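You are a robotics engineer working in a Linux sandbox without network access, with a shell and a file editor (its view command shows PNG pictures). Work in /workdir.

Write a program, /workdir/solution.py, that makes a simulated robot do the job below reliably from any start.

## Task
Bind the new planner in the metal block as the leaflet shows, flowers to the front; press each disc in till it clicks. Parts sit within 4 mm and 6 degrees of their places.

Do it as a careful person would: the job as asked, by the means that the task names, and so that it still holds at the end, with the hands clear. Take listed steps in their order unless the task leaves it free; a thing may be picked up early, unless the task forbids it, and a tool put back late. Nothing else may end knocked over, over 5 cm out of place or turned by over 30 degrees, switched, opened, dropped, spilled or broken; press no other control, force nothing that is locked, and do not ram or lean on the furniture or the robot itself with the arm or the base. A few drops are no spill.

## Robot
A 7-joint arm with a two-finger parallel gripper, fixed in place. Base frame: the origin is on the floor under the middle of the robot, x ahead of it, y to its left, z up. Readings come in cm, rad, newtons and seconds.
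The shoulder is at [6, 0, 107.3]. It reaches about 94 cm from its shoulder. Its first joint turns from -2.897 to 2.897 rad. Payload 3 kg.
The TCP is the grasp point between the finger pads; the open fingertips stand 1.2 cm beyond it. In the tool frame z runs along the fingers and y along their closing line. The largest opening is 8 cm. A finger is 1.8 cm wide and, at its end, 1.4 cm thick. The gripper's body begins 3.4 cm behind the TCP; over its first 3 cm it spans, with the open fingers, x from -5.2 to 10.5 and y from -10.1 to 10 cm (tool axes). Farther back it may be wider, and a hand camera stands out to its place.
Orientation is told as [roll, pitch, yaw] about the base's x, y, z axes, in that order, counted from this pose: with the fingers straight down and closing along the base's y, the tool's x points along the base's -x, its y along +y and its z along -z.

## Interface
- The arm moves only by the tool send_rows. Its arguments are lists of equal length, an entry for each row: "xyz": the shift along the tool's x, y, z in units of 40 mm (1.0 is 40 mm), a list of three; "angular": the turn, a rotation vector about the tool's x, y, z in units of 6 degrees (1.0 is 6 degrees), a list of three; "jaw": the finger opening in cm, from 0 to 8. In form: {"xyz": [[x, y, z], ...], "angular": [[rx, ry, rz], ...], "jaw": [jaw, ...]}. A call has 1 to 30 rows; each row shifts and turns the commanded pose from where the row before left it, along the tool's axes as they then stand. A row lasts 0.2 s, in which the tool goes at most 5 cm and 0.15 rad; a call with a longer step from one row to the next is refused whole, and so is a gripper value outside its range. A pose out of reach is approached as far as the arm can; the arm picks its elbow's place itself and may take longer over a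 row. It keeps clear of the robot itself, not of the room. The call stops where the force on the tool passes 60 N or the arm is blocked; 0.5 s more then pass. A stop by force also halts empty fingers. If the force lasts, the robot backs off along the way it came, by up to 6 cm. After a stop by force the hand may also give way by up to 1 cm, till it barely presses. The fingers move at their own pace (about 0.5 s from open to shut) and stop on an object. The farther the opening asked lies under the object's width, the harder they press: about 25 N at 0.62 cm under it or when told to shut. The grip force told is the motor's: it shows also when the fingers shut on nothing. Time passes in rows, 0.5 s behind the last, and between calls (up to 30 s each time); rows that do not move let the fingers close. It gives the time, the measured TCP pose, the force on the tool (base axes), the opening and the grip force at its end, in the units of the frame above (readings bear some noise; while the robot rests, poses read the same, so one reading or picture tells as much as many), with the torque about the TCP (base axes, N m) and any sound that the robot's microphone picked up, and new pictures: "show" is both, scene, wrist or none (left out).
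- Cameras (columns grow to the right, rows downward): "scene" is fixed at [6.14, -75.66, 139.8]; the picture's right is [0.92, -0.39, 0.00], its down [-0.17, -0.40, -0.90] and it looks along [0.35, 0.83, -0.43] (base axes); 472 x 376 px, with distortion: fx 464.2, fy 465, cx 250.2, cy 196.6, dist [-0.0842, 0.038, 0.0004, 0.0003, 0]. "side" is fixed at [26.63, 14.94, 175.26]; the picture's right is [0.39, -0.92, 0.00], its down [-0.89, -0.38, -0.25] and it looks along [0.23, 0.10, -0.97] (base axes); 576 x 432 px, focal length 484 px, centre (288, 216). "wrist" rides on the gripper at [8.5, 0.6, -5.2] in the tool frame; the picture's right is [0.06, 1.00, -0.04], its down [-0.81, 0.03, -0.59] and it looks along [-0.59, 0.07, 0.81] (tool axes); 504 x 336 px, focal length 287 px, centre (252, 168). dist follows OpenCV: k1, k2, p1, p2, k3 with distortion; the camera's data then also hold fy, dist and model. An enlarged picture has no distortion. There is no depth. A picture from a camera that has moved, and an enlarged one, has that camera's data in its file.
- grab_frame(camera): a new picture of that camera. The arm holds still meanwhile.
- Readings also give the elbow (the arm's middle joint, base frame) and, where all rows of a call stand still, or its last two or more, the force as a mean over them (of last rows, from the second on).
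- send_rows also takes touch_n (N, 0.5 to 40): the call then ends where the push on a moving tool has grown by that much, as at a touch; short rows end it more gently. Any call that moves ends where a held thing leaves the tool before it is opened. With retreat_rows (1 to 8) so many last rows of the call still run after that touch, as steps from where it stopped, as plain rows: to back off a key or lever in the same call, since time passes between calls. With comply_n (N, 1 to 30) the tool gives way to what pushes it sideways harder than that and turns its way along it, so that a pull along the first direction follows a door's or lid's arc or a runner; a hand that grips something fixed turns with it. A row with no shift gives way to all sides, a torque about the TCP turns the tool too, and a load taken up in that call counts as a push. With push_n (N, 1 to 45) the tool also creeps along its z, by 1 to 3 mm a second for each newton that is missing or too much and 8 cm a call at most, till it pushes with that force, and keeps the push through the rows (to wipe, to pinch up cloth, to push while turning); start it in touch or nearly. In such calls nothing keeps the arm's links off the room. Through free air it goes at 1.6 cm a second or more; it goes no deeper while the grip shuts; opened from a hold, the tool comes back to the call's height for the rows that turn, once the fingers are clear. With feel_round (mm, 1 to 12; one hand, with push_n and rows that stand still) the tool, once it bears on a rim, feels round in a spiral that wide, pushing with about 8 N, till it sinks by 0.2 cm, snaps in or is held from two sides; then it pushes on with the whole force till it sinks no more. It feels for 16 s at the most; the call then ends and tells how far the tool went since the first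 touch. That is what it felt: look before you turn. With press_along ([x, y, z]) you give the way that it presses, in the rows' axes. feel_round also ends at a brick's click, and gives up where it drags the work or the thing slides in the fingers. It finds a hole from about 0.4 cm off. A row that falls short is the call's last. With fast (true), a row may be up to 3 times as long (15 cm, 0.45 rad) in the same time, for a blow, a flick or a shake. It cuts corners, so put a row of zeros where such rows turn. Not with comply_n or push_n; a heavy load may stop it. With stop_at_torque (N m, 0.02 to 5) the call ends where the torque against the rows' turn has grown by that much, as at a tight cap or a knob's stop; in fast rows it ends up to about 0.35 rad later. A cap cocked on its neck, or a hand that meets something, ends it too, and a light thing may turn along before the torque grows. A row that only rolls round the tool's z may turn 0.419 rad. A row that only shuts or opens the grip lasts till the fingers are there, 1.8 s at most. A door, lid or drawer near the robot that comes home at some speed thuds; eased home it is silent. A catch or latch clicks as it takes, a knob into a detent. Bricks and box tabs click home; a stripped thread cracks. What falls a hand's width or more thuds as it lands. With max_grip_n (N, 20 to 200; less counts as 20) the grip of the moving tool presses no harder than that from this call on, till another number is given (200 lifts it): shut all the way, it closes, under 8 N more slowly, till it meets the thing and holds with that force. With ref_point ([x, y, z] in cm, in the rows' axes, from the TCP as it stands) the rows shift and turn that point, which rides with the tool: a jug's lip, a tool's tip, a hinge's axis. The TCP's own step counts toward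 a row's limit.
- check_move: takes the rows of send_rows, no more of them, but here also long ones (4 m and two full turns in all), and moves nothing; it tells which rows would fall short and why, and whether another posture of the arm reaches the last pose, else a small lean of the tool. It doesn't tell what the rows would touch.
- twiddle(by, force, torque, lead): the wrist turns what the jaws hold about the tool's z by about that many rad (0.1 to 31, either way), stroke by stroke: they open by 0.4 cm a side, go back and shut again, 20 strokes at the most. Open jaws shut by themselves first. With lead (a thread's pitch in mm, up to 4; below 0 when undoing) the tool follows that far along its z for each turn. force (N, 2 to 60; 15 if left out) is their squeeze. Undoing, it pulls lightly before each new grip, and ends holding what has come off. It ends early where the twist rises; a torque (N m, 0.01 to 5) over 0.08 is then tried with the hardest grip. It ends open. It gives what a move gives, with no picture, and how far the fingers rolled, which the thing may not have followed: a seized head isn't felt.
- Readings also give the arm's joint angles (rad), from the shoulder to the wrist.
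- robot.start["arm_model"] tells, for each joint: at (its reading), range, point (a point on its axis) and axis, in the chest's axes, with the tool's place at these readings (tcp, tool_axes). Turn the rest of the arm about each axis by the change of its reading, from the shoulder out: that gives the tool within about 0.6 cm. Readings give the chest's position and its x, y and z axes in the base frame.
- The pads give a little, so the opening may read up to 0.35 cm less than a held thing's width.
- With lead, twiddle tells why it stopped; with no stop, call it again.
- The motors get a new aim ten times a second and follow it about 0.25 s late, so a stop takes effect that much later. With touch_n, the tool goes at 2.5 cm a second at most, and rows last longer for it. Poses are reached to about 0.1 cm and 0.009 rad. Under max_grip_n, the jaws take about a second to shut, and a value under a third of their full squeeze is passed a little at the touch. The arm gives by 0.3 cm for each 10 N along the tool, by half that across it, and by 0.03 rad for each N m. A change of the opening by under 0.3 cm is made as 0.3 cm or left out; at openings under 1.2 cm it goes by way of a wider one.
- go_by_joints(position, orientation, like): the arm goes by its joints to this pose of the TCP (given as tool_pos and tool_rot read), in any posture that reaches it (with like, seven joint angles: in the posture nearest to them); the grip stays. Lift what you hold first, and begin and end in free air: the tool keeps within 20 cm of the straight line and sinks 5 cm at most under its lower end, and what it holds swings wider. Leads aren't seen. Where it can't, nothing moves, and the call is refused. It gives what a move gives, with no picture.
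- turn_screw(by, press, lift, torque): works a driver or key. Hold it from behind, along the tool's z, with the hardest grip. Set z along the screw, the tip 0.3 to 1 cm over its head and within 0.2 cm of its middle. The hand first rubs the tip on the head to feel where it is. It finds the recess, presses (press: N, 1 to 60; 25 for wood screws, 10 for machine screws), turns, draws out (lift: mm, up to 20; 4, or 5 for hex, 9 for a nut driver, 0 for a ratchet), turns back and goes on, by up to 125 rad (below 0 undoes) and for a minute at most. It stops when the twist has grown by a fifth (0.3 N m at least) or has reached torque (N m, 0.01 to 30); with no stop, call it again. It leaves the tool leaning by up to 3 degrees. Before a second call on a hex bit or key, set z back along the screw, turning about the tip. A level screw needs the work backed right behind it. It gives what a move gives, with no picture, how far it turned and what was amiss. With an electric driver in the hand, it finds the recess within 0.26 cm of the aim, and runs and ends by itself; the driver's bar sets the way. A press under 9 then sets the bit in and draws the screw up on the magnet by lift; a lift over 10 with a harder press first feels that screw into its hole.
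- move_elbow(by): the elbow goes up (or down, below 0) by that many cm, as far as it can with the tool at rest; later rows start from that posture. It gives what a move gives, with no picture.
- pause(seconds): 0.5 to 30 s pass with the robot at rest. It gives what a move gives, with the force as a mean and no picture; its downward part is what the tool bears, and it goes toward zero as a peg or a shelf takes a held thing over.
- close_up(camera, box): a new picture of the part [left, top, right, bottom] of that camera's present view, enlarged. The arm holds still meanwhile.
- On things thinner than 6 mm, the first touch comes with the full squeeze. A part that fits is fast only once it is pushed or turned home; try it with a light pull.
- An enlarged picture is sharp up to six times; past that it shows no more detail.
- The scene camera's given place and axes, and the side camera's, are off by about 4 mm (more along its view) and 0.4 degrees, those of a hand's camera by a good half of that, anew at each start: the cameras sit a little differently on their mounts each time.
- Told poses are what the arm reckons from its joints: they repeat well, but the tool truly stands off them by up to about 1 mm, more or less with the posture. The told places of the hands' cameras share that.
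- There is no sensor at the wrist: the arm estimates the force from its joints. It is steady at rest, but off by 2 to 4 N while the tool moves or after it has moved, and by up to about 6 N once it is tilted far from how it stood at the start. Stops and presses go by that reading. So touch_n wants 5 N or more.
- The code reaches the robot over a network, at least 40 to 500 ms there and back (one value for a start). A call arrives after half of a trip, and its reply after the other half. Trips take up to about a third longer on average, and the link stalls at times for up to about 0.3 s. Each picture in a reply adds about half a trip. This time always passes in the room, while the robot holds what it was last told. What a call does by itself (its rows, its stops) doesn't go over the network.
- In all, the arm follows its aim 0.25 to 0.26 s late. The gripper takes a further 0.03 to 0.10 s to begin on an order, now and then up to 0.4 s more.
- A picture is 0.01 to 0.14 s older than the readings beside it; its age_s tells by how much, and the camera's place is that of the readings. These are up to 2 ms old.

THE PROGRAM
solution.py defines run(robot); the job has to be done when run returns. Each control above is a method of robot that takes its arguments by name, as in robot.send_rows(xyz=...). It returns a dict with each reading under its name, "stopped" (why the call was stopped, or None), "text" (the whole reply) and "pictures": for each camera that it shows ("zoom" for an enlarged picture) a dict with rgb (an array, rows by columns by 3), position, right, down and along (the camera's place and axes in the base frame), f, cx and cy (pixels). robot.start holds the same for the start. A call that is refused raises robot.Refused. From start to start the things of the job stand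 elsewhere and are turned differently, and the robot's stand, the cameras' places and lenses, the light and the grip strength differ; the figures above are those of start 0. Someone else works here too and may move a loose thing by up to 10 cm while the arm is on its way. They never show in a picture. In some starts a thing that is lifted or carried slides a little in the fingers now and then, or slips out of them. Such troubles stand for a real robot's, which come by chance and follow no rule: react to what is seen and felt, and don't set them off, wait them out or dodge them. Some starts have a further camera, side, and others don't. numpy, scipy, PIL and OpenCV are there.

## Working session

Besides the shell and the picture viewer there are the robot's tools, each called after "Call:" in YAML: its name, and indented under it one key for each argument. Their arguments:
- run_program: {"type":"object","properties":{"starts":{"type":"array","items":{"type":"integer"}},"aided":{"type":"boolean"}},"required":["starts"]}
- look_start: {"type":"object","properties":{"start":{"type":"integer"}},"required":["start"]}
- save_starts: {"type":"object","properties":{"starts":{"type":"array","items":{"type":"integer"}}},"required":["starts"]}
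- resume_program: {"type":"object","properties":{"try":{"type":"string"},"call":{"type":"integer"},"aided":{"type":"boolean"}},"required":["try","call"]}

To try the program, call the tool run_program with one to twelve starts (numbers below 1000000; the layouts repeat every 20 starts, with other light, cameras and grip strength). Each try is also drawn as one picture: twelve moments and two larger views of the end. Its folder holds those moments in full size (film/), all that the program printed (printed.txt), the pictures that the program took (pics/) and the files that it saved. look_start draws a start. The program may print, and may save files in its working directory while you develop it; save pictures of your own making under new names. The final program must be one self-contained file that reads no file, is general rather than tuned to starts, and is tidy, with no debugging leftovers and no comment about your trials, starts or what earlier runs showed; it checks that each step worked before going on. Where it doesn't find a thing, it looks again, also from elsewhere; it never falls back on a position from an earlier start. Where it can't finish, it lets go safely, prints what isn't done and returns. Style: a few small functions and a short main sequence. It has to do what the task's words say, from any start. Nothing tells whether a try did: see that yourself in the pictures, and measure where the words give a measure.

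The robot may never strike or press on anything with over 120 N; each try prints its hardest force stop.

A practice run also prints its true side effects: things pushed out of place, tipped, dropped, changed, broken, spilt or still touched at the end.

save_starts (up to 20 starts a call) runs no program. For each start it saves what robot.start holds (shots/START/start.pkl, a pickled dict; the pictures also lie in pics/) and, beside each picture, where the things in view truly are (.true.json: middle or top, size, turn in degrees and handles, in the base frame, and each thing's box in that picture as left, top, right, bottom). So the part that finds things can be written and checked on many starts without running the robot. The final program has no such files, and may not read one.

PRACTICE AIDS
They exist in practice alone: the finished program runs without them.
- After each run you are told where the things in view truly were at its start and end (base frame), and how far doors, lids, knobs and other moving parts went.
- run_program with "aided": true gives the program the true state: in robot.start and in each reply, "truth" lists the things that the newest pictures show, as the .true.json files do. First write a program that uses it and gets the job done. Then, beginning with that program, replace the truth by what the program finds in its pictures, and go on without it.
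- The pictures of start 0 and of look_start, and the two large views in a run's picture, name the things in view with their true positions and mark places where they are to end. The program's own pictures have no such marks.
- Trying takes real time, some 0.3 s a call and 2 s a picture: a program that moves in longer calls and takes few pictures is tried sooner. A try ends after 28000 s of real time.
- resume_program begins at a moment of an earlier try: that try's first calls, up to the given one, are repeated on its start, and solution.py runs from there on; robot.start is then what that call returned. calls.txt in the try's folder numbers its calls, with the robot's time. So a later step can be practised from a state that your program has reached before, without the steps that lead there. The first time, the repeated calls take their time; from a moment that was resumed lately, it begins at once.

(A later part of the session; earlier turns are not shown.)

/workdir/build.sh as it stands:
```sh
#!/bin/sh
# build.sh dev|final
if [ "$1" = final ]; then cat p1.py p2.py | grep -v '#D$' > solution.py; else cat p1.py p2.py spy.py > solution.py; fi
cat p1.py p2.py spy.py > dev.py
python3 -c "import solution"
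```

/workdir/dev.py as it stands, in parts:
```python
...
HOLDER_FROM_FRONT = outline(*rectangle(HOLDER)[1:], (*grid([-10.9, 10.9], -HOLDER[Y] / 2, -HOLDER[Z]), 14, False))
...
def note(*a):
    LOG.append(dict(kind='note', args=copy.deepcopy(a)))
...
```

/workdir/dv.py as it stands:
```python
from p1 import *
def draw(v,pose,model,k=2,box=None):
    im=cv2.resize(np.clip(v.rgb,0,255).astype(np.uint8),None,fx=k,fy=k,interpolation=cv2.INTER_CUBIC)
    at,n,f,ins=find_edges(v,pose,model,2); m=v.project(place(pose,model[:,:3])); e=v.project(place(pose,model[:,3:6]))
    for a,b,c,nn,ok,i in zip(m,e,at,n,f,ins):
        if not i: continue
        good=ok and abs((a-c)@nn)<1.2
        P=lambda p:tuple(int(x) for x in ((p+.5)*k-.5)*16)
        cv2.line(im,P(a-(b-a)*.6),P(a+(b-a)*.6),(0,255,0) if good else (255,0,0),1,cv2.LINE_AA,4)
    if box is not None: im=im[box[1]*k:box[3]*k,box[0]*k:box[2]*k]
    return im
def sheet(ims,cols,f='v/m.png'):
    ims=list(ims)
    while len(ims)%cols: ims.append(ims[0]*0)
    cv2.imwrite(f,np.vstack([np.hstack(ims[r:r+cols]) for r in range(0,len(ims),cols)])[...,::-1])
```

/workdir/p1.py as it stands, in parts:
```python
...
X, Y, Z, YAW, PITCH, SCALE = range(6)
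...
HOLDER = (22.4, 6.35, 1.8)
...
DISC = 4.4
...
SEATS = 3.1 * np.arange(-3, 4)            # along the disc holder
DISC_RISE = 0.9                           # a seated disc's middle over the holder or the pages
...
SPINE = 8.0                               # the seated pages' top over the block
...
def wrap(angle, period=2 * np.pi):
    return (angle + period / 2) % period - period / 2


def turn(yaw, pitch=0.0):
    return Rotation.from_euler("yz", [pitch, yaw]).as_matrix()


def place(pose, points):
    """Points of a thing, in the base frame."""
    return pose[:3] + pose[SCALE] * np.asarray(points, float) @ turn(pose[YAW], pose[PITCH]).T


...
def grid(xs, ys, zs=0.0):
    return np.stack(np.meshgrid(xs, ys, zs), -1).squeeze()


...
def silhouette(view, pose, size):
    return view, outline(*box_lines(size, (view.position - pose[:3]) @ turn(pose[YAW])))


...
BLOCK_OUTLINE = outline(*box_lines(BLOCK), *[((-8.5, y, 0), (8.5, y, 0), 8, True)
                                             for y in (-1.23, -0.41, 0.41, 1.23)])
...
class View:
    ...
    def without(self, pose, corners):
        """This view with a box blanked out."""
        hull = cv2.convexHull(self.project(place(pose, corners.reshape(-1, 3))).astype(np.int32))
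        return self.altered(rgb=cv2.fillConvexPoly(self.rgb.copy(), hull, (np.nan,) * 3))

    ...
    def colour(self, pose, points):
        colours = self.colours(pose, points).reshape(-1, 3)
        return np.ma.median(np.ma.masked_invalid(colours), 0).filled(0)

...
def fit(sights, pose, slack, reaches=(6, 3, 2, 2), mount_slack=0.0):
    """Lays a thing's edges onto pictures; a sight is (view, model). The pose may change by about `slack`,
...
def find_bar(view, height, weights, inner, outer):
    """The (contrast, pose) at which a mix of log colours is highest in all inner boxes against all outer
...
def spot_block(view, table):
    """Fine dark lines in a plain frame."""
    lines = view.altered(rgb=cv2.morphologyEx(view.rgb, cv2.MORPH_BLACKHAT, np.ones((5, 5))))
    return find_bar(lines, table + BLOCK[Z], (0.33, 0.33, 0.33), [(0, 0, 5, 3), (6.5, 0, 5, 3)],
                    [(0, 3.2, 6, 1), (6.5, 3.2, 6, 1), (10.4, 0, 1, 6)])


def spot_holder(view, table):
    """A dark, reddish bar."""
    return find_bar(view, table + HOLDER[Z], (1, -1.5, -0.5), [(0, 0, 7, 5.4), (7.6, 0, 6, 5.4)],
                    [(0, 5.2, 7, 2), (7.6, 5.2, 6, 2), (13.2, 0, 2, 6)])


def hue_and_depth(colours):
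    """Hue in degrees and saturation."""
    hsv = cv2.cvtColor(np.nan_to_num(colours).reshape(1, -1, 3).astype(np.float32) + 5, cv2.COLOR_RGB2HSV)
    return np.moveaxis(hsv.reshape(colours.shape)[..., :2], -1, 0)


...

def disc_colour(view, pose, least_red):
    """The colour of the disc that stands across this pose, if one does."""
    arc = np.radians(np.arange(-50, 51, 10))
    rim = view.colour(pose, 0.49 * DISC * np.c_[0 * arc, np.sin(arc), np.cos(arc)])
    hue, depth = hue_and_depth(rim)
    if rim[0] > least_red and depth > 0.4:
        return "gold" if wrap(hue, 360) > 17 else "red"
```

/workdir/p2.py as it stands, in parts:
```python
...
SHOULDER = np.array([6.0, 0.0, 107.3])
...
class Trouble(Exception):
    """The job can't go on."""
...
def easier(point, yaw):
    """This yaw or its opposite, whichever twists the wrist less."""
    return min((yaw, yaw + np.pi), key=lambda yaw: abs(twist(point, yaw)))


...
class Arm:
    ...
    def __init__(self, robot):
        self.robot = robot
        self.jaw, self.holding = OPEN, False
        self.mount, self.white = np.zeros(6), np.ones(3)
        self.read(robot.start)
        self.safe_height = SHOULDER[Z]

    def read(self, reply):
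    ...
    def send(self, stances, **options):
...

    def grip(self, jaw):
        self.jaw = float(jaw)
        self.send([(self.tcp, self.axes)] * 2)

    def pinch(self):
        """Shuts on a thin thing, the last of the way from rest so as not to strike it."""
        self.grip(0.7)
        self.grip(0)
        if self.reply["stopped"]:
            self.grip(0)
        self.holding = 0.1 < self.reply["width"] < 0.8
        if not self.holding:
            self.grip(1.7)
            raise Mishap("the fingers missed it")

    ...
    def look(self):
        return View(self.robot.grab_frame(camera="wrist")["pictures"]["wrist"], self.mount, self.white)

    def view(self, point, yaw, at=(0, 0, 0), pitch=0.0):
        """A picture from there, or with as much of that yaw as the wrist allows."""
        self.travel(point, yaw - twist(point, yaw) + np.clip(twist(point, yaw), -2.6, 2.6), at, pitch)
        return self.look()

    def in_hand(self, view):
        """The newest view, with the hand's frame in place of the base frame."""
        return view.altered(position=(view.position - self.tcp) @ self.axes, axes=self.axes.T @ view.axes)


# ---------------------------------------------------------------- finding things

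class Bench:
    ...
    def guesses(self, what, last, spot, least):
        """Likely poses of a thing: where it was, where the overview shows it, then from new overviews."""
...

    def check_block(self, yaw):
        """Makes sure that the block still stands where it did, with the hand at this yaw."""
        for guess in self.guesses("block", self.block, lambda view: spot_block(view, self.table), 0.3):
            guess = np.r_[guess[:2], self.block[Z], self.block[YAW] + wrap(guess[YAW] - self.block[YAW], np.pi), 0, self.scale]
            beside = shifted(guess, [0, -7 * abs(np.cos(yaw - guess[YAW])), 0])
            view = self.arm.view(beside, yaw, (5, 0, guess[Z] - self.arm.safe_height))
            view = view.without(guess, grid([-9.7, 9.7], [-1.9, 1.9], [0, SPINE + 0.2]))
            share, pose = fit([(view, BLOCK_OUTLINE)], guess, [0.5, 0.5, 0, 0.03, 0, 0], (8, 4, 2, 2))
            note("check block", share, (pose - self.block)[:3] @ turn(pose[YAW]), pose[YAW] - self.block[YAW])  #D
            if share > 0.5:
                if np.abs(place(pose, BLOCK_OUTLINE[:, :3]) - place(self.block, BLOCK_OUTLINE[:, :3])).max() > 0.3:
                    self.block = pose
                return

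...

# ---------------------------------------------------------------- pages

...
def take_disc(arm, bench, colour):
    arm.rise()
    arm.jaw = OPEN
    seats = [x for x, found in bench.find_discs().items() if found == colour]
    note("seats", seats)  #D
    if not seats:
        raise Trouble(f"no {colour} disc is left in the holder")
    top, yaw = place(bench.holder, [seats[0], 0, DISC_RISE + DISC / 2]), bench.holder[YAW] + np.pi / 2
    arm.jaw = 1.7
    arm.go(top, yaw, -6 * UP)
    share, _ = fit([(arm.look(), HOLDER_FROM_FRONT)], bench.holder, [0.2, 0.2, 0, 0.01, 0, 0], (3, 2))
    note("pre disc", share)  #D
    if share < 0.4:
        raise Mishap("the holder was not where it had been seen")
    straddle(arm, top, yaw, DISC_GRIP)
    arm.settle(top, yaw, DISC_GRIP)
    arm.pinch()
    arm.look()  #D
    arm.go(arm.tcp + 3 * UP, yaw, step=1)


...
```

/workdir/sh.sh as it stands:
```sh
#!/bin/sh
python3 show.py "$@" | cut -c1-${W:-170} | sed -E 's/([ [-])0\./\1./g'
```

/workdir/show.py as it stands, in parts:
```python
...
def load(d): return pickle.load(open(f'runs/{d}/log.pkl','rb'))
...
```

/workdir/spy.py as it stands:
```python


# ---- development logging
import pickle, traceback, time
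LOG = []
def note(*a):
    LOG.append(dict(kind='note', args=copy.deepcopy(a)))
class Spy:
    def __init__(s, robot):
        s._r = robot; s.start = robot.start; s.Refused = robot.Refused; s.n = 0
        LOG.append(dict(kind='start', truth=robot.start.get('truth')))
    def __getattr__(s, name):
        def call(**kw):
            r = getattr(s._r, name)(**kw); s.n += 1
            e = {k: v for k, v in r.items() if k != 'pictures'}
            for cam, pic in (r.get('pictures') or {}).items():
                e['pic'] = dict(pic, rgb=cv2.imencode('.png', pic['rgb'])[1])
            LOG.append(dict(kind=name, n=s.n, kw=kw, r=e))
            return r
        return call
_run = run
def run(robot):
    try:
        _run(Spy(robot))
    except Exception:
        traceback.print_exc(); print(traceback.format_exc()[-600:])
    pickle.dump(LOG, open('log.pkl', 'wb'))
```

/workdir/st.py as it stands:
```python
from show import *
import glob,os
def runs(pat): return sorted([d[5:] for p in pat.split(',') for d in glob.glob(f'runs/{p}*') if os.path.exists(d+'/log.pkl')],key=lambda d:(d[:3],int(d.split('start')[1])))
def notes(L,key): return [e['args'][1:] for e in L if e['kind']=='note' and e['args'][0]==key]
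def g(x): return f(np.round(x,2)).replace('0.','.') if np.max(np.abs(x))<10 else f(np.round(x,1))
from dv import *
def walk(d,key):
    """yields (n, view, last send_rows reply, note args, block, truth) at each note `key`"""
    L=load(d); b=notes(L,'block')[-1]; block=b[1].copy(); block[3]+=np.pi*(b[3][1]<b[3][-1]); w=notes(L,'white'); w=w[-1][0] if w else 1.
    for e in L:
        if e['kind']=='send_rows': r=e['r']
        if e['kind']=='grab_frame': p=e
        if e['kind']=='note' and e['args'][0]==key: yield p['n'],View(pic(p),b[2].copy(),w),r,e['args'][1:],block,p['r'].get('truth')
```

```bash
cd /workdir && tail -40 runs/013_start9/solution.py | head -20; grep -n "max_grip" -B12 -A12 runs/013_start9/solution.py | head -60; python3 - <<'E'
import pickle,numpy as np
from scipy.spatial.transform import Rotation as R
o=[]
for s in range(20):
    d=pickle.load(open(f'shots/{s}/start.pkl','rb')); p=d['pictures']['wrist']; A=R.from_euler('xyz',d['tool_rot']).as_matrix()
    o.append(np.r_[(np.array(p['position'])-d['tool_pos'])@A,np.array(p['along'])@A,p['f']])
o=np.array(o); print(o.min(0).round(2),o.max(0).round(2))
E
```

```text
            take_disc(arm, bench, colour)
            return insert_disc(arm, bench, notch)
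        except Mishap as mishap:
            print(f"A {colour} disc: {mishap}.")
    raise Trouble(f"a {colour} disc is not in its notch")


def run(robot):
    arm = Arm(robot)
    bench = Bench(arm)
    try:
        bench.measure_block()
        for name, slot in zip(PAGE_HUES, SLOTS):
            note("PAGE", name)  #D
            bind_page(arm, bench, name, slot)
        for colour, notches in (("gold", NOTCHES[0::2]), ("red", NOTCHES[1::2])):
            for notch in notches:
                note("DISC", colour, notch)  #D
                bind_disc(arm, bench, colour, notch)
    except Trouble as trouble:
765-    arm.rise()
766-    arm.view(bench.block, easier(bench.block, bench.block[YAW] + np.pi / 2), (8, 0, -28), 0.6)  #D
767-def note(*a): pass
768-def run(robot):
769-    arm=Arm(robot); arm.jaw=1.7; p=arm.tcp.copy(); yaw=arm.attitude[Z]; rng=np.random.default_rng(0)
770-    for mode in ('direct','staged','max20','part'):
771-        o=[]
772-        for k in range(40):
773-            off=np.r_[rng.uniform(-.15,.15,2),rng.uniform(-.4,.3)]
774-            arm.go(p+arm.axes@off,yaw)
775-            if mode!='direct': arm.grip(.7)
776-            if mode=='max20':
777:                arm.jaw=0; arm.send([(arm.tcp,arm.axes)]*2,max_grip_n=20)
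778-            elif mode=='part': arm.grip(.25)
779-            else: arm.grip(0)
780-            r=arm.reply
781-            if r['stopped'] or k==0: o.append(f"{((arm.tcp-p)@arm.axes).round(2)} w{r['width']} g{r['grasp_force']} {(r['stopped'] or '')[38:50]}")
782:            arm.jaw=1.5; arm.send([(arm.tcp,arm.axes)],max_grip_n=200)
783-        print(mode,o)
[-9.470e+00 -6.100e-01  4.870e+00  5.000e-01 -7.000e-02 -8.700e-01
  2.755e+02] [-8.340e+00  5.200e-01  5.490e+00  6.300e-01  7.000e-02 -7.800e-01
  3.412e+02]
```

```bash
cd /workdir && cat > t9.py <<'E'
from st import *
for d in runs('009,010,012'):
    o=d
    W=[w for w in walk(d,'check block')]
    W=[w for w in W if abs(np.sin(w[2]['tool_rot'][2]-w[4][3]))>.9]
    for n,v,r,args,b,T in W[::6]:
        table=b[2]-5*b[5]
        s,p=spot_block(v,table); s2,p2=find_bar(v,b[2],(-1,0,1),[(10.2,0,1,6),(6,3.6,6,1)],[(13,0,2,6),(7,6.5,6,1.5)])
        o+=f" {g(s)}{g((p-b)[:2]@turn(b[3])[:2,:2])}{g(wrap(p[3]-b[3],np.pi))} | {g(s2)}{g((p2-b)[:2]@turn(b[3])[:2,:2])}"
    if W: print(o)
E
python3 t9.py
```

```text
009_start0 .08[-1.38 6.32]-.05 | .[-83.9 -17.7]
009_start2 .21[-12.2 18.5]-.37 | .[-72.4 -37.] .01[.52 8.97]-.16 | .[-59. -37.2]
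010_start1 .33[11.5 -26.8].12 | .[-35.4 66.2] .31[-0. -17.8].33 | .[-23.1 66.6]
010_start3 .13[11.4 -24.9].23 | .[40.3 57.] .06[18.3 -23.].28 | .[52.6 57.3]
010_start4 .38[8.5 -22.5].95 | .[66.7 16.3] .08[31. -39.].16 | .[79.2 16.3]
010_start5 .17[-.91 7.21].01 | .[-84.9 2.7] .03[-2.72 9.14]-.25 | .[-71.7 2.8]
010_start8 .03[-1.32 -5.13]-.07 | .[70.1 -8.] .03[1.94 -5.94].19 | .[82.8 -7.9]
010_start9 .29[-1.2 -7.21].02 | .[68. -16.5] .28[-17.3 -25.5].86 | .[81.3 -16.9]
012_start6 .26[25.4 -13.].03 | .13[-.18 .34]
012_start10 .65[22.1 9.2]-1.12 | .08[-.78 -.82] .54[22. 9.2]-1.17 | .07[-.84 -1.04]
012_start12 .28[2.39 5.32].02 | .[-77.2 14.5] .29[-.17 5.48].02 | .[-16.3 8.1]
012_start16 .36[24.7 16.9].57 | .01[-23.2 24.8] .35[23.9 16.3].57 | .[-23.1 25.]
```

```bash
cd /workdir && python3 - <<'E'
import re
s=open('p1.py').read()
i=s.index('def disc_colour')
s=s[:i]+'''def disc_colour(view, holder, seat):
    """The colour of the disc that stands in this seat, if one does. The view is from the holder's -y side."""
    arc = np.radians(np.arange(-90, 11, 10))
    rim = view.colour(holder, [seat, 0, DISC_RISE] + 0.49 * DISC * np.c_[0 * arc, np.sin(arc), np.cos(arc)])
    foot = view.colour(holder, grid(seat, np.arange(-1.5, 1.6, 0.3)))
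    wood = view.colour(holder, grid(SEATS, -2.7))
    if np.ptp(rim) + np.ptp(foot) > 1.05 * wood[0]:
        return "gold" if wrap(hue_and_depth(rim)[0], 360) > 17 else "red"
'''
open('p1.py','w').write(s)
s=open('p2.py').read()
s=s.replace('''        self.safe_height = SHOULDER[Z]
''','''        self.eye = (robot.start["pictures"]["wrist"]["position"] - self.tcp) @ self.axes
        self.safe_height = SHOULDER[Z]
''')
s=s.replace('''    def grip(self, jaw):
        self.jaw = float(jaw)
        self.send([(self.tcp, self.axes)] * 2)
''','''    def grip(self, jaw, force=200):
        self.jaw = float(jaw)
        self.send([(self.tcp, self.axes)] * 2, max_grip_n=force)
''')
s=s.replace('''        self.grip(0.7)
        self.grip(0)
        if self.reply["stopped"]:
            self.grip(0)
''','''        self.grip(0.7)
        self.grip(0, force=20)
        self.grip(0)
''')
a=s.index('    def check_block'); b=s.index('# ---------------------------------------------------------------- pages')
s=s[:a]+'''    def block_from(self, pose, yaws):
        """Fits the block to views from over it, in which a held page lines up with the slots."""
        at = (5, -3.5 * self.arm.eye[Y], pose[Z] - self.arm.safe_height)
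        stack = grid([-9.7, 9.7], [-1.9, 1.9], [0, SPINE + 0.2])
        sights = [(self.arm.view(pose, yaw, at).without(pose, stack), BLOCK_OUTLINE) for yaw in yaws]
        share, pose = fit(sights, pose, [0.5, 0.5, 0, 0.03, 0, 0], (6, 3, 2, 2))
        note("check block", share, (pose - self.block)[:3] @ turn(pose[YAW]), pose[YAW] - self.block[YAW])  #D
        return share, pose, np.abs(place(pose, stack) - place(self.block, stack)).max()

    def check_block(self, yaw):
        """Makes sure that the block still stands where it did, with the hand at this yaw."""
        share, _, shift = self.block_from(self.block, [yaw])
        if share > 0.5 and shift < 0.3:
            return
        share, pose, shift = self.block_from(self.block, self.block[YAW] + np.radians([-90, 90]))
        if share < 0.5:
            raise Trouble("the block was not found")
        if shift > 0.25:
            self.block = pose

    def find_discs(self):
        """The colour of the disc in each of the holder's seats."""
        for guess in self.guesses("disc holder", self.holder, lambda view: spot_holder(view, self.table), 0.45):
            yaw = easier(guess, guess[YAW] + np.pi / 2)
            guess[YAW] = yaw - np.pi / 2
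            above, front = self.arm.view(guess, yaw, (8, 0, -28), 0.6), self.arm.view(guess, yaw, (4, 0, -17))
            _, pose = fit([silhouette(above, guess, HOLDER)], guess, [2, 2, 0, 0.1, 0, 0], (16, 8, 4))
            share, pose = fit([silhouette(view, pose, HOLDER) for view in (above, front)], pose, [1, 1, 0.3, 0.05, 0, 0])
            note("holder", share, pose)  #D
            if share > 0.6:
                self.holder = pose
                return {seat: disc_colour(front, pose, seat) for seat in SEATS}


'''+s[b:]
s=s.replace("fit([(arm.look(), HOLDER_FROM_FRONT)], bench.holder,","fit([silhouette(arm.look(), bench.holder, HOLDER)], bench.holder,")
a=s.index('    def in_hand'); b=s.index('# ---------------------------------------------------------------- finding things')
s=s[:a].rstrip()+'\n\n\n'+s[b:]
open('p2.py','w').write(s)
E
./build.sh dev
```

```text
(no output)
```

Call:
run_program:
  starts: [101,106,107,111,113,114,115,117,118,119]
  aided: true

```text
start 101: the program ran to its end; ended at 639 s after 406 calls; force stops 0; side effects: none; picture: runs/014_start101/film.png
truly, at the start (base frame, cm): binding block middle [55.2, 35.2, 75.7], turned 113.0 degrees; front cover middle [30.8, 53.2, 79.8], turned -59.0 degrees; pink section middle [40.8, 59.2, 79.5], turned 121.0 degrees; yellow section middle [37.5, 57.2, 79.5], turned 121.0 degrees; blue section middle [27.6, 51.3, 79.5], turned 121.0 degrees; back cover middle [34.1, 55.2, 79.8], turned -59.0 degrees; binding disc middle [55.5, 1.5, 75.9], turned 104.0 degrees; binding disc middle [53.7, 7.1, 75.9], turned -74.0 degrees; binding disc middle [51.3, 15.7, 75.9], turned -74.0 degrees; binding disc middle [54.7, 4.3, 75.9], turned -73.0 degrees; binding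 disc middle [50.5, 18.5, 75.9], turned 106.0 degrees; binding disc middle [52.2, 12.9, 75.9], turned -74.0 degrees; binding disc middle [52.9, 10.0, 75.9], turned -74.0 degrees; disc rack middle [53.0, 10.0, 74.2], turned -74.0 degrees; page rack middle [34.2, 55.2, 74.9], turned -59.0 degrees
truly, at the end (base frame, cm): binding block middle [55.2, 35.3, 75.7], turned 113.0 degrees; front cover middle [56.7, 35.9, 79.8], turned 113.0 degrees; pink section middle [55.9, 35.6, 80.1], turned 113.0 degrees; yellow section middle [55.3, 35.3, 80.1], turned 113.0 degrees; blue section middle [54.5, 35.0, 80.1], turned 113.0 degrees; back cover middle [53.8, 34.7, 79.8], turned -67.0 degrees; binding disc middle [52.4, 42.0, 86.6], turned 113.0 degrees; binding disc middle [55.3, 35.3, 86.6], turned -67.0 degrees; binding disc middle [56.2, 33.1, 86.6], turned -66.0 degrees; binding disc middle [53.3, 39.8, 86.6], turned -67.0 degrees; binding disc middle [58.2, 28.6, 86.6], turned 113.0 degrees; binding disc middle [57.2, 30.8, 86.6], turned -66.0 degrees; binding disc middle [54.3, 37.5, 86.6], turned -66.0 degrees; leaflet middle [72.0, 56.7, 87.5], turned -55.0 degrees; disc rack middle [53.0, 10.1, 74.2], turned -74.0 degrees

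start 106: the program ran to its end; ended at 203 s after 98 calls; force stops 0; side effects: none; picture: runs/014_start106/film.png
truly, at the start (base frame, cm): binding block middle [65.0, 3.2, 75.7], turned 73.0 degrees; front cover middle [79.2, 27.4, 79.8], turned -105.0 degrees; pink section middle [83.0, 26.4, 79.5], turned -105.0 degrees; yellow section middle [71.8, 29.4, 79.5], turned 75.0 degrees; blue section middle [86.8, 25.4, 79.5], turned -105.0 degrees; back cover middle [75.4, 28.4, 79.8], turned -105.0 degrees; binding disc middle [66.3, -22.9, 75.9], turned 87.0 degrees; binding disc middle [65.6, -34.9, 75.9], turned 87.0 degrees; binding disc middle [65.2, -40.9, 75.9], turned 87.0 degrees; binding disc middle [65.4, -37.9, 75.9], turned 87.0 degrees; binding disc middle [66.1, -25.9, 75.9], turned 87.0 degrees; binding disc middle [65.9, -28.9, 75.9], turned 87.0 degrees; binding disc middle [65.7, -31.9, 75.9], turned 87.0 degrees
truly, at the end (base frame, cm): binding block middle [65.0, 3.2, 75.7], turned 73.0 degrees; front cover middle [79.2, 27.4, 79.8], turned -105.0 degrees; pink section middle [83.0, 26.4, 79.5], turned -105.0 degrees; yellow section middle [71.8, 29.4, 79.5], turned 75.0 degrees; blue section middle [86.8, 25.4, 79.5], turned -105.0 degrees; back cover middle [63.4, 3.6, 79.8], turned -107.0 degrees; binding disc middle [66.3, -22.9, 75.9], turned 87.0 degrees; binding disc middle [65.6, -34.9, 75.9], turned 87.0 degrees; binding disc middle [65.2, -40.9, 75.9], turned 87.0 degrees; binding disc middle [65.4, -37.9, 75.9], turned 87.0 degrees; binding disc middle [66.1, -25.9, 75.9], turned 87.0 degrees; binding disc middle [65.9, -28.9, 75.9], turned 87.0 degrees; binding disc middle [65.7, -31.9, 75.9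], turned 87.0 degrees; leaflet middle [99.7, -11.8, 86.4], turned -83.0 degrees; page rack middle [79.3, 27.4, 74.9], turned -105.0 degrees
Not finished: the back cover was not found

start 107: the program ran to its end; ended at 564 s after 320 calls; force stops 0; side effects: bind disc2 is still touched; picture: runs/014_start107/film.png
truly, at the start (base frame, cm): binding block middle [20.1, 47.7, 75.5], turned 142.0 degrees; front cover middle [-3.7, 77.3, 79.5], turned -40.0 degrees; pink section middle [1.2, 83.1, 79.2], turned 140.0 degrees; yellow section middle [-1.2, 80.2, 79.2], turned 140.0 degrees; blue section middle [-8.5, 71.6, 79.2], turned 140.0 degrees; back cover middle [-6.1, 74.4, 79.5], turned -40.0 degrees; binding disc middle [41.9, 31.0, 75.7], turned 102.0 degrees; binding disc middle [39.6, 42.4, 75.7], turned -78.0 degrees; binding disc middle [41.3, 33.8, 75.7], turned 102.0 degrees; binding disc middle [39.0, 45.2, 75.7], turned 102.0 degrees; binding disc middle [40.7, 36.7, 75.7], turned 104.0 degrees; binding disc middle [40.2, 39.5, 75.7], turned -78.0 degrees; binding disc middle [38.4, 48.1, 75.7], turned -78.0 degrees; disc rack middle [40.2, 39.5, 74.0], turned -78.0 degrees
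truly, at the end (base frame, cm): binding block middle [20.1, 47.7, 75.5], turned 142.0 degrees; front cover middle [21.0, 48.8, 79.5], turned 142.0 degrees; pink section middle [20.5, 48.3, 79.8], turned 143.0 degrees; yellow section middle [20.1, 47.7, 79.8], turned 142.0 degrees; blue section middle [19.6, 47.1, 79.8], turned 142.0 degrees; back cover middle [19.2, 46.5, 79.5], turned -38.0 degrees; binding disc middle [42.0, 31.0, 75.7], turned 102.0 degrees; binding disc middle [39.5, 42.4, 75.7], turned -78.0 degrees; binding disc middle [25.3, 54.3, 104.1], turned 143.0 degrees; binding disc middle [38.9, 45.2, 75.7], turned 102.0 degrees; binding disc middle [22.0, 46.3, 86.2], turned 142.0 degrees; binding disc middle [40.3, 39.6, 75.7], turned -78.0 degrees; binding disc middle [25.7, 43.4, 86.2], turned -38.0 degrees; disc rack middle [40.2, 39.5, 74.0], turned -78.0 degrees; leaflet middle [35.5, 86.7, 87.2], turned -24.0 degrees
Not finished: the block was not found

start 111: the program ran to its end; ended at 347 s after 238 calls; force stops 0; side effects: none; picture: runs/014_start111/film.png
truly, at the start (base frame, cm): binding block middle [51.2, 44.6, 76.9], turned -42.0 degrees; front cover middle [25.7, 60.4, 81.2], turned -63.0 degrees; pink section middle [33.0, 64.2, 80.9], turned 117.0 degrees; yellow section middle [18.5, 56.8, 80.9], turned 117.0 degrees; blue section middle [29.4, 62.3, 80.9], turned 117.0 degrees; back cover middle [22.1, 58.6, 81.2], turned -63.0 degrees; binding disc middle [46.5, 23.2, 77.1], turned -44.0 degrees; binding disc middle [55.6, 14.5, 77.1], turned -44.0 degrees; binding disc middle [48.8, 21.1, 77.1], turned -44.0 degrees; binding disc middle [53.4, 16.7, 77.1], turned -44.0 degrees; binding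 disc middle [51.1, 18.9, 77.1], turned -44.0 degrees; binding disc middle [60.2, 10.1, 77.1], turned -44.0 degrees; binding disc middle [57.9, 12.3, 77.1], turned -45.0 degrees; page rack middle [25.8, 60.5, 76.0], turned -63.0 degrees; disc rack middle [53.4, 16.8, 75.2], turned -44.0 degrees
truly, at the end (base frame, cm): binding block middle [51.2, 44.6, 76.9], turned -42.0 degrees; front cover middle [50.3, 43.5, 81.2], turned -42.0 degrees; pink section middle [50.6, 44.1, 81.6], turned 138.0 degrees; yellow section middle [51.2, 44.6, 81.6], turned 138.0 degrees; blue section middle [51.8, 45.2, 81.6], turned 138.0 degrees; back cover middle [52.3, 45.8, 81.2], turned -42.0 degrees; binding disc middle [46.5, 23.2, 77.1], turned -44.0 degrees; binding disc middle [55.6, 14.5, 77.1], turned -44.0 degrees; binding disc middle [48.8, 21.1, 77.1], turned -44.0 degrees; binding disc middle [53.4, 16.7, 77.1], turned -44.0 degrees; binding disc middle [51.1, 18.9, 77.1], turned -44.0 degrees; binding disc middle [60.2, 10.1, 77.1], turned -44.0 degrees; binding disc middle [57.9, 12.3, 77.1], turned -45.0 degrees; leaflet middle [77.6, 56.1, 87.4], turned -37.0 degrees; page rack middle [25.7, 60.4, 76.0], turned -63.0 degrees
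Not finished: the front cover was not found

start 113: the program ran to its end; ended at 101 s after 69 calls; force stops 0; side effects: bind back is still touched; picture: runs/014_start113/film.png
truly, at the start (base frame, cm): binding block middle [73.4, 21.4, 76.6], turned 105.0 degrees; front cover middle [66.2, 48.3, 80.6], turned -85.0 degrees; pink section middle [69.9, 48.7, 80.3], turned -85.0 degrees; yellow section middle [58.8, 47.7, 80.3], turned 95.0 degrees; blue section middle [73.6, 49.0, 80.3], turned -85.0 degrees; back cover middle [62.4, 48.0, 80.6], turned -85.0 degrees; binding disc middle [72.7, -5.5, 76.8], turned 134.0 degrees; binding disc middle [68.7, -1.4, 76.8], turned 134.0 degrees; binding disc middle [64.7, 2.7, 76.8], turned 134.0 degrees; binding disc middle [62.7, 4.8, 76.8], turned 134.0 degrees; binding disc middle [66.7, 0.6, 76.8], turned 134.0 degrees; binding disc middle [74.7, -7.6, 76.8], turned 134.0 degrees; binding disc middle [70.7, -3.5, 76.8], turned -47.0 degrees
truly, at the end (base frame, cm): binding block middle [73.4, 21.4, 76.6], turned 105.0 degrees; front cover middle [66.1, 48.3, 80.6], turned -85.0 degrees; pink section middle [69.7, 48.7, 80.3], turned -85.0 degrees; yellow section middle [58.7, 47.6, 80.3], turned 95.0 degrees; blue section middle [73.4, 49.0, 80.3], turned -85.0 degrees; back cover middle [72.2, 20.8, 103.1], turned -164.0 degrees; binding disc middle [72.7, -5.5, 76.8], turned 134.0 degrees; binding disc middle [68.7, -1.4, 76.8], turned 134.0 degrees; binding disc middle [64.7, 2.7, 76.8], turned 134.0 degrees; binding disc middle [62.7, 4.8, 76.8], turned 134.0 degrees; binding disc middle [66.7, 0.6, 76.8], turned 134.0 degrees; binding disc middle [74.7, -7.6, 76.8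], turned 134.0 degrees; binding disc middle [70.7, -3.5, 76.8], turned -47.0 degrees; leaflet middle [94.3, 34.5, 86.6], turned -72.0 degrees; disc rack middle [68.7, -1.4, 75.2], turned -46.0 degrees; page rack middle [66.0, 48.3, 75.9], turned -85.0 degrees
Not finished: a page did not enter its slot

start 114: the program ran to its end; ended at 109 s after 65 calls; force stops 0; side effects: bind back is still touched; picture: runs/014_start114/film.png
truly, at the start (base frame, cm): binding block middle [32.3, 48.6, 76.2], turned -137.0 degrees; front cover middle [16.7, 69.1, 80.5], turned -62.0 degrees; pink section middle [23.8, 72.8, 80.1], turned 118.0 degrees; yellow section middle [9.8, 65.5, 80.1], turned 118.0 degrees; blue section middle [20.3, 71.0, 80.1], turned 118.0 degrees; back cover middle [13.2, 67.2, 80.5], turned -62.0 degrees; binding disc middle [44.5, 42.4, 76.4], turned 159.0 degrees; binding disc middle [55.8, 37.9, 76.4], turned -19.0 degrees; binding disc middle [47.3, 41.2, 76.4], turned 159.0 degrees; binding disc middle [58.7, 36.8, 76.4], turned 159.0 degrees; binding disc middle [50.1, 40.1, 76.4], turned 159.0 degrees; binding disc middle [61.5, 35.6, 76.4], turned 159.0 degrees; binding disc middle [53.0, 39.0, 76.4], turned 159.0 degrees; disc rack middle [53.0, 39.0, 74.7], turned -21.0 degrees
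truly, at the end (base frame, cm): binding block middle [32.3, 48.6, 76.2], turned -137.0 degrees; front cover middle [16.7, 69.1, 80.5], turned -62.0 degrees; pink section middle [23.8, 72.8, 80.1], turned 118.0 degrees; yellow section middle [9.8, 65.5, 80.1], turned 118.0 degrees; blue section middle [20.3, 71.0, 80.1], turned 118.0 degrees; back cover middle [28.2, 53.1, 101.7], turned -47.0 degrees; binding disc middle [44.5, 42.4, 76.4], turned 159.0 degrees; binding disc middle [55.8, 37.9, 76.4], turned -19.0 degrees; binding disc middle [47.3, 41.2, 76.4], turned 159.0 degrees; binding disc middle [58.7, 36.8, 76.4], turned 159.0 degrees; binding disc middle [50.1, 40.1, 76.4], turned 159.0 degrees; binding disc middle [61.5, 35.6, 76.4], turned 159.0 degrees; binding disc middle [53.0, 39.0, 76.4], turned 159.0 degrees; page rack middle [16.8, 69.1, 75.4], turned -62.0 degrees; leaflet middle [57.0, 74.7, 87.9], turned -44.0 degrees; disc rack middle [53.0, 39.0, 74.7], turned -21.0 degrees
Not finished: a page did not enter its slot

start 115: the program ran to its end; ended at 587 s after 446 calls; force stops 0; side effects: none; picture: runs/014_start115/film.png
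truly, at the start (base frame, cm): binding block middle [43.6, 56.0, 75.6], turned 45.0 degrees; front cover middle [24.0, 69.7, 79.8], turned -60.0 degrees; pink section middle [34.4, 75.7, 79.5], turned 120.0 degrees; yellow section middle [20.7, 67.8, 79.5], turned 120.0 degrees; blue section middle [30.9, 73.8, 79.5], turned 120.0 degrees; back cover middle [27.4, 71.7, 79.8], turned -60.0 degrees; binding disc middle [48.3, 31.1, 75.8], turned 129.0 degrees; binding disc middle [54.1, 24.0, 75.8], turned 129.0 degrees; binding disc middle [50.2, 28.8, 75.8], turned 129.0 degrees; binding disc middle [58.0, 19.3, 75.8], turned 129.0 degrees; binding disc middle [56.0, 21.7, 75.8], turned 130.0 degrees; binding disc middle [59.9, 16.9, 75.8], turned 127.0 degrees; binding disc middle [52.2, 26.4, 75.8], turned -49.0 degrees; disc rack middle [54.1, 24.0, 74.0], turned -51.0 degrees
truly, at the end (base frame, cm): binding block middle [43.6, 56.0, 75.6], turned 45.0 degrees; front cover middle [44.7, 55.0, 79.8], turned 45.0 degrees; pink section middle [44.3, 55.5, 80.1], turned 45.0 degrees; yellow section middle [43.7, 56.1, 80.1], turned 45.0 degrees; blue section middle [43.1, 56.6, 80.1], turned 45.0 degrees; back cover middle [42.6, 57.1, 79.8], turned -135.0 degrees; binding disc middle [38.4, 50.8, 86.8], turned -135.0 degrees; binding disc middle [40.1, 52.5, 86.8], turned -135.0 degrees; binding disc middle [41.9, 54.3, 86.8], turned -135.0 degrees; binding disc middle [43.7, 56.1, 86.8], turned -135.0 degrees; binding disc middle [49.0, 61.4, 86.8], turned -135.0 degrees; binding disc middle [47.2, 59.6, 86.8], turned -135.0 degrees; binding disc middle [45.4, 57.9, 86.8], turned 45.0 degrees; page rack middle [27.8, 72.1, 74.8], turned -60.0 degrees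; leaflet middle [69.7, 67.3, 85.7], turned -56.0 degrees

start 117: the program ran to its end; ended at 526 s after 325 calls; force stops 0; side effects: none; picture: runs/014_start117/film.png
truly, at the start (base frame, cm): binding block middle [17.8, 56.1, 77.3], turned 38.0 degrees; front cover middle [2.2, 69.1, 81.7], turned -18.0 degrees; pink section middle [1.0, 65.3, 81.3], turned 162.0 degrees; yellow section middle [4.6, 76.9, 81.3], turned -18.0 degrees; blue section middle [5.8, 80.8, 81.3], turned -18.0 degrees; back cover middle [3.4, 72.9, 81.7], turned -18.0 degrees; binding disc middle [31.3, 47.1, 77.5], turned -34.0 degrees; binding disc middle [39.1, 41.8, 77.5], turned -34.0 degrees; binding disc middle [33.9, 45.4, 77.5], turned -34.0 degrees; binding disc middle [44.3, 38.3, 77.5], turned -34.0 degrees; binding disc middle [36.5, 43.6, 77.5], turned -35.0 degrees; binding disc middle [47.0, 36.6, 77.5], turned -34.0 degrees; binding disc middle [41.8, 40.1, 77.5], turned -34.0 degrees; disc rack middle [39.2, 42.0, 75.7], turned -34.0 degrees
truly, at the end (base frame, cm): binding block middle [17.8, 56.1, 77.3], turned 38.0 degrees; front cover middle [18.7, 54.9, 81.7], turned 38.0 degrees; pink section middle [18.3, 55.5, 82.0], turned 38.0 degrees; yellow section middle [17.8, 56.1, 82.0], turned -142.0 degrees; blue section middle [17.2, 56.8, 82.0], turned -142.0 degrees; back cover middle [16.8, 57.3, 81.7], turned -142.0 degrees; binding disc middle [11.7, 51.3, 88.9], turned 38.0 degrees; binding disc middle [39.1, 41.9, 77.5], turned -34.0 degrees; binding disc middle [15.8, 54.5, 88.9], turned 38.0 degrees; binding disc middle [44.3, 38.3, 77.5], turned -34.0 degrees; binding disc middle [19.8, 57.7, 88.9], turned 38.0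 degrees; binding disc middle [46.9, 36.6, 77.5], turned -34.0 degrees; binding disc middle [41.7, 40.1, 77.5], turned -34.0 degrees; page rack middle [3.4, 72.6, 76.5], turned -19.0 degrees; leaflet middle [35.8, 87.1, 87.4], turned -27.0 degrees
Not finished: no gold disc is left in the holder

start 118: the program ran to its end; ended at 622 s after 430 calls; force stops 0; side effects: none; picture: runs/014_start118/film.png
truly, at the start (base frame, cm): binding block middle [35.7, 44.1, 77.4], turned 46.0 degrees; front cover middle [23.9, 74.0, 81.9], turned -51.0 degrees; pink section middle [27.3, 76.7, 81.5], turned -51.0 degrees; yellow section middle [17.5, 68.8, 81.5], turned 129.0 degrees; blue section middle [30.5, 79.4, 81.5], turned -51.0 degrees; back cover middle [20.7, 71.3, 81.9], turned -51.0 degrees; binding disc middle [48.5, 25.0, 77.6], turned -55.0 degrees; binding disc middle [56.1, 14.4, 77.6], turned -55.0 degrees; binding disc middle [50.4, 22.4, 77.6], turned -55.0 degrees; binding disc middle [58.0, 11.8, 77.6], turned -55.0 degrees; binding disc middle [52.3, 19.7, 77.6], turned -55.0 degrees; binding disc middle [59.9, 9.1, 77.6], turned -55.0 degrees; binding disc middle [54.2, 17.1, 77.6], turned -55.0 degrees; disc rack middle [54.1, 17.0, 75.7], turned -55.0 degrees
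truly, at the end (base frame, cm): binding block middle [35.7, 44.1, 77.4], turned 46.0 degrees; front cover middle [36.9, 43.0, 81.9], turned 46.0 degrees; pink section middle [36.4, 43.5, 82.3], turned -134.0 degrees; yellow section middle [35.7, 44.1, 82.3], turned 46.0 degrees; blue section middle [35.1, 44.7, 82.3], turned -134.0 degrees; back cover middle [34.6, 45.2, 81.9], turned -134.0 degrees; binding disc middle [30.2, 38.4, 89.4], turned 47.0 degrees; binding disc middle [32.0, 40.3, 89.4], turned 47.0 degrees; binding disc middle [33.9, 42.2, 89.4], turned 46.0 degrees; binding disc middle [35.7, 44.1, 89.4], turned 46.0 degrees; binding disc middle [37.6, 46.1, 89.4], turned 46.0 degrees; binding disc middle [39.4, 48.0, 89.4], turned 46.0 degrees; binding disc middle [41.3, 49.9, 89.4], turned 46.0 degrees; page rack middle [24.6, 74.7, 76.5], turned -51.0 degrees

start 119: the program ran to its end; ended at 124 s after 68 calls; force stops 0; side effects: bind back is still touched; picture: runs/014_start119/film.png
truly, at the start (base frame, cm): binding block middle [24.2, 49.9, 75.8], turned 114.0 degrees; front cover middle [8.3, 71.5, 80.0], turned -55.0 degrees; pink section middle [14.9, 76.1, 79.7], turned 125.0 degrees; yellow section middle [1.9, 67.1, 79.7], turned 125.0 degrees; blue section middle [11.6, 73.8, 79.7], turned 125.0 degrees; back cover middle [5.0, 69.2, 80.0], turned -55.0 degrees; binding disc middle [49.8, 37.1, 76.0], turned -64.0 degrees; binding disc middle [44.4, 48.1, 76.0], turned -64.0 degrees; binding disc middle [51.1, 34.3, 76.0], turned -64.0 degrees; binding disc middle [52.5, 31.6, 76.0], turned 116.0 degrees; binding disc middle [47.1, 42.6, 76.0], turned 116.0 degrees; binding disc middle [45.7,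 45.3, 76.0], turned -64.0 degrees; binding disc middle [48.4, 39.8, 76.0], turned 116.0 degrees; disc rack middle [48.4, 39.8, 74.2], turned -64.0 degrees
truly, at the end (base frame, cm): binding block middle [24.2, 49.9, 75.8], turned 114.0 degrees; front cover middle [8.2, 71.4, 80.0], turned -55.0 degrees; pink section middle [14.8, 76.0, 79.7], turned 125.0 degrees; yellow section middle [1.8, 66.9, 79.7], turned 125.0 degrees; blue section middle [11.5, 73.8, 79.7], turned 125.0 degrees; back cover middle [16.4, 46.2, 99.6], turned 25.0 degrees; binding disc middle [49.8, 37.1, 76.0], turned -64.0 degrees; binding disc middle [44.4, 48.1, 76.0], turned -64.0 degrees; binding disc middle [51.1, 34.3, 76.0], turned -64.0 degrees; binding disc middle [52.5, 31.6, 76.0], turned 116.0 degrees; binding disc middle [47.1, 42.6, 76.0], turned 116.0 degrees; binding disc middle [45.7, 45.3, 76.0], turned -64.0 degrees; binding disc middle [48.4, 39.8, 76.0], turned 116.0 degrees; page rack middle [8.3, 71.5, 75.0], turned -55.0 degrees
Not finished: a page did not enter its slot
```

```bash
cd /workdir && python3 res.py 014; python3 ev.py 014 | cut -c1-330; for r in 113 114 119; do echo $r; ./sh.sh 014_start$r 40 70 | tail -9; done
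```

```text
014_start101 t639 OK  p.14 d.11 F5 blk.82 chk1./.12 face.89 edge.63 seat.76/.21 hold.85 pre.91 
014_start106 t202 BAD p31.5 d34.9 F blk.92 chk1./.09 face.82 edge.71 seat.92/.42 hold0 pre0 Not finished: the back cover was not found
014_start107 t563 BAD p.08 d9.52 F blk.91 chk.35/.14 face.84 edge.68 seat.89/.16 hold.33 pre.95 Not finished: the block was not found
014_start111 t346 BAD p.17 d28.9 F blk.86 chk1./.09 face.79 edge.6 seat.82/.41 hold0 pre0 Not finished: the front cover was not found
014_start113 t101 BAD p30.1 d27.1 F blk.99 chk1./.05 face.82 edge.66 seat0/0 hold0 pre0 Not finished: a page did not enter its slot
014_start114 t108 BAD p28.1 d20.9 F blk.95 chk.92/.02 face.92 edge.76 seat0/0 hold0 pre0 Not finished: a page did not enter its slot
014_start115 t587 OK  p.15 d.18 F12,12,9,7 blk.99 chk1./.04 face.87 edge.45 seat.71/.14 hold.94 pre.89 
014_start117 t526 BAD p.11 d5.17 F blk.89 chk1./.18 face.87 edge.58 seat.87/.17 hold.94 pre.97 Not finished: no gold disc is left in the holder
014_start118 t622 OK  p.09 d.11 F blk.82 chk.92/.08 face.87 edge.66 seat.74/.14 hold.92 pre.9 
014_start119 t123 BAD p28.1 d27.2 F blk1. chk1./.05 face.63 edge.71 seat0/0 hold0 pre0 Not finished: a page did not enter its slot
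014_start101: |ba |bl |ye |pi |fr |go |go |go |go |re |re |re 
014_start106: |ba Not finished: the back cover was not found

014_start107: |ba |bl |ye MOVE@111 page r[-3.8 -4.3] |pi |fr MOVE@192 page r[3.5 3.7] slide@209[-0.1 -0.]t1 |go |go |go Not finished: the block was not found

014_start111: |ba |bl |ye |pi |fr Not finished: the front cover was not found

014_start113: |ba Not finished: a page did not enter its slot

014_start114: |ba Not finished: a page did not enter its slot

014_start115: |ba |bl |ye |pi MOVE@147 page r[-2.2 -1.2] |fr MOVE@193 page r[2. 1.2] |go |go |go |go |re |re |re 
014_start117: |ba |bl MOVE@76 page r[-0.7 -2.2] |ye |pi |fr MOVE@192 page r[0.6 1.8] slide@209[-0. 0.]t0 slide@214[-0.1 -0.5]t0 |go |go |go |go Not finished: no gold disc is left in the holder

014_start118: |ba |bl MOVE@83 page r[-4.4 -3.6] |ye |pi |fr MOVE@197 page r[4.5 3.6] |go |go |go |go |re |re |re 
014_start119: |ba slide@56[-0.3 -0.2]t3 slide@65[0.8 0.4]t6 Not finished: a page did not enter its slot

113
41 edge .816 .658 [62.278 47.894 86.291 -1.482 . .927]
49 settled [.037 -.049 -.02] -.
57 check block 1. [.05 .023 .] -.001
61 settled [-.021 -.031 .071] -.004
64 settled [.044 .037 -.049] .001
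65   > 96.0 [72.03, 20.99, 87.81] [.0, .0, 1.838] F [-1.2, -3.5, -.5] w .28 ["stopped in row 12: the force on the tool changed by as much as was asked; the commanded 
114
42 edge .921 .763 [13.151 67.201 86.78 -1.089 . .989]
44 settled [.036 .026 .01] .001
52 check block .923 [.02 .017 .] .001
56 settled [.016 -.007 .001] -.002
60 settled [.035 .012 -.018] -.002
61   > 102.0 [33.37, 47.43, 90.26] [.003, .002, .749] F [-.6, 1.7, .8] w .28 ["stopped in row 5: the force on the tool changed by as much as was asked; the commande
119
43 edge .632 .711 [6.339 67.096 86.299 -.955 . .988]
48 settled [.01 .036 -.011] -.002
56 check block 1. [-.046 .015 .] -.002
60 settled [.049 -.015 -.025] .006
63 settled [-.025 -.017 -.027] .001
64   > 116.3 [22.78, 49.07, 89.4] [-.002, -.009, 2.009] F [.1, .6, -.4] w .27 ["stopped in row 7: the force on the tool changed by as much as was asked; the command
```

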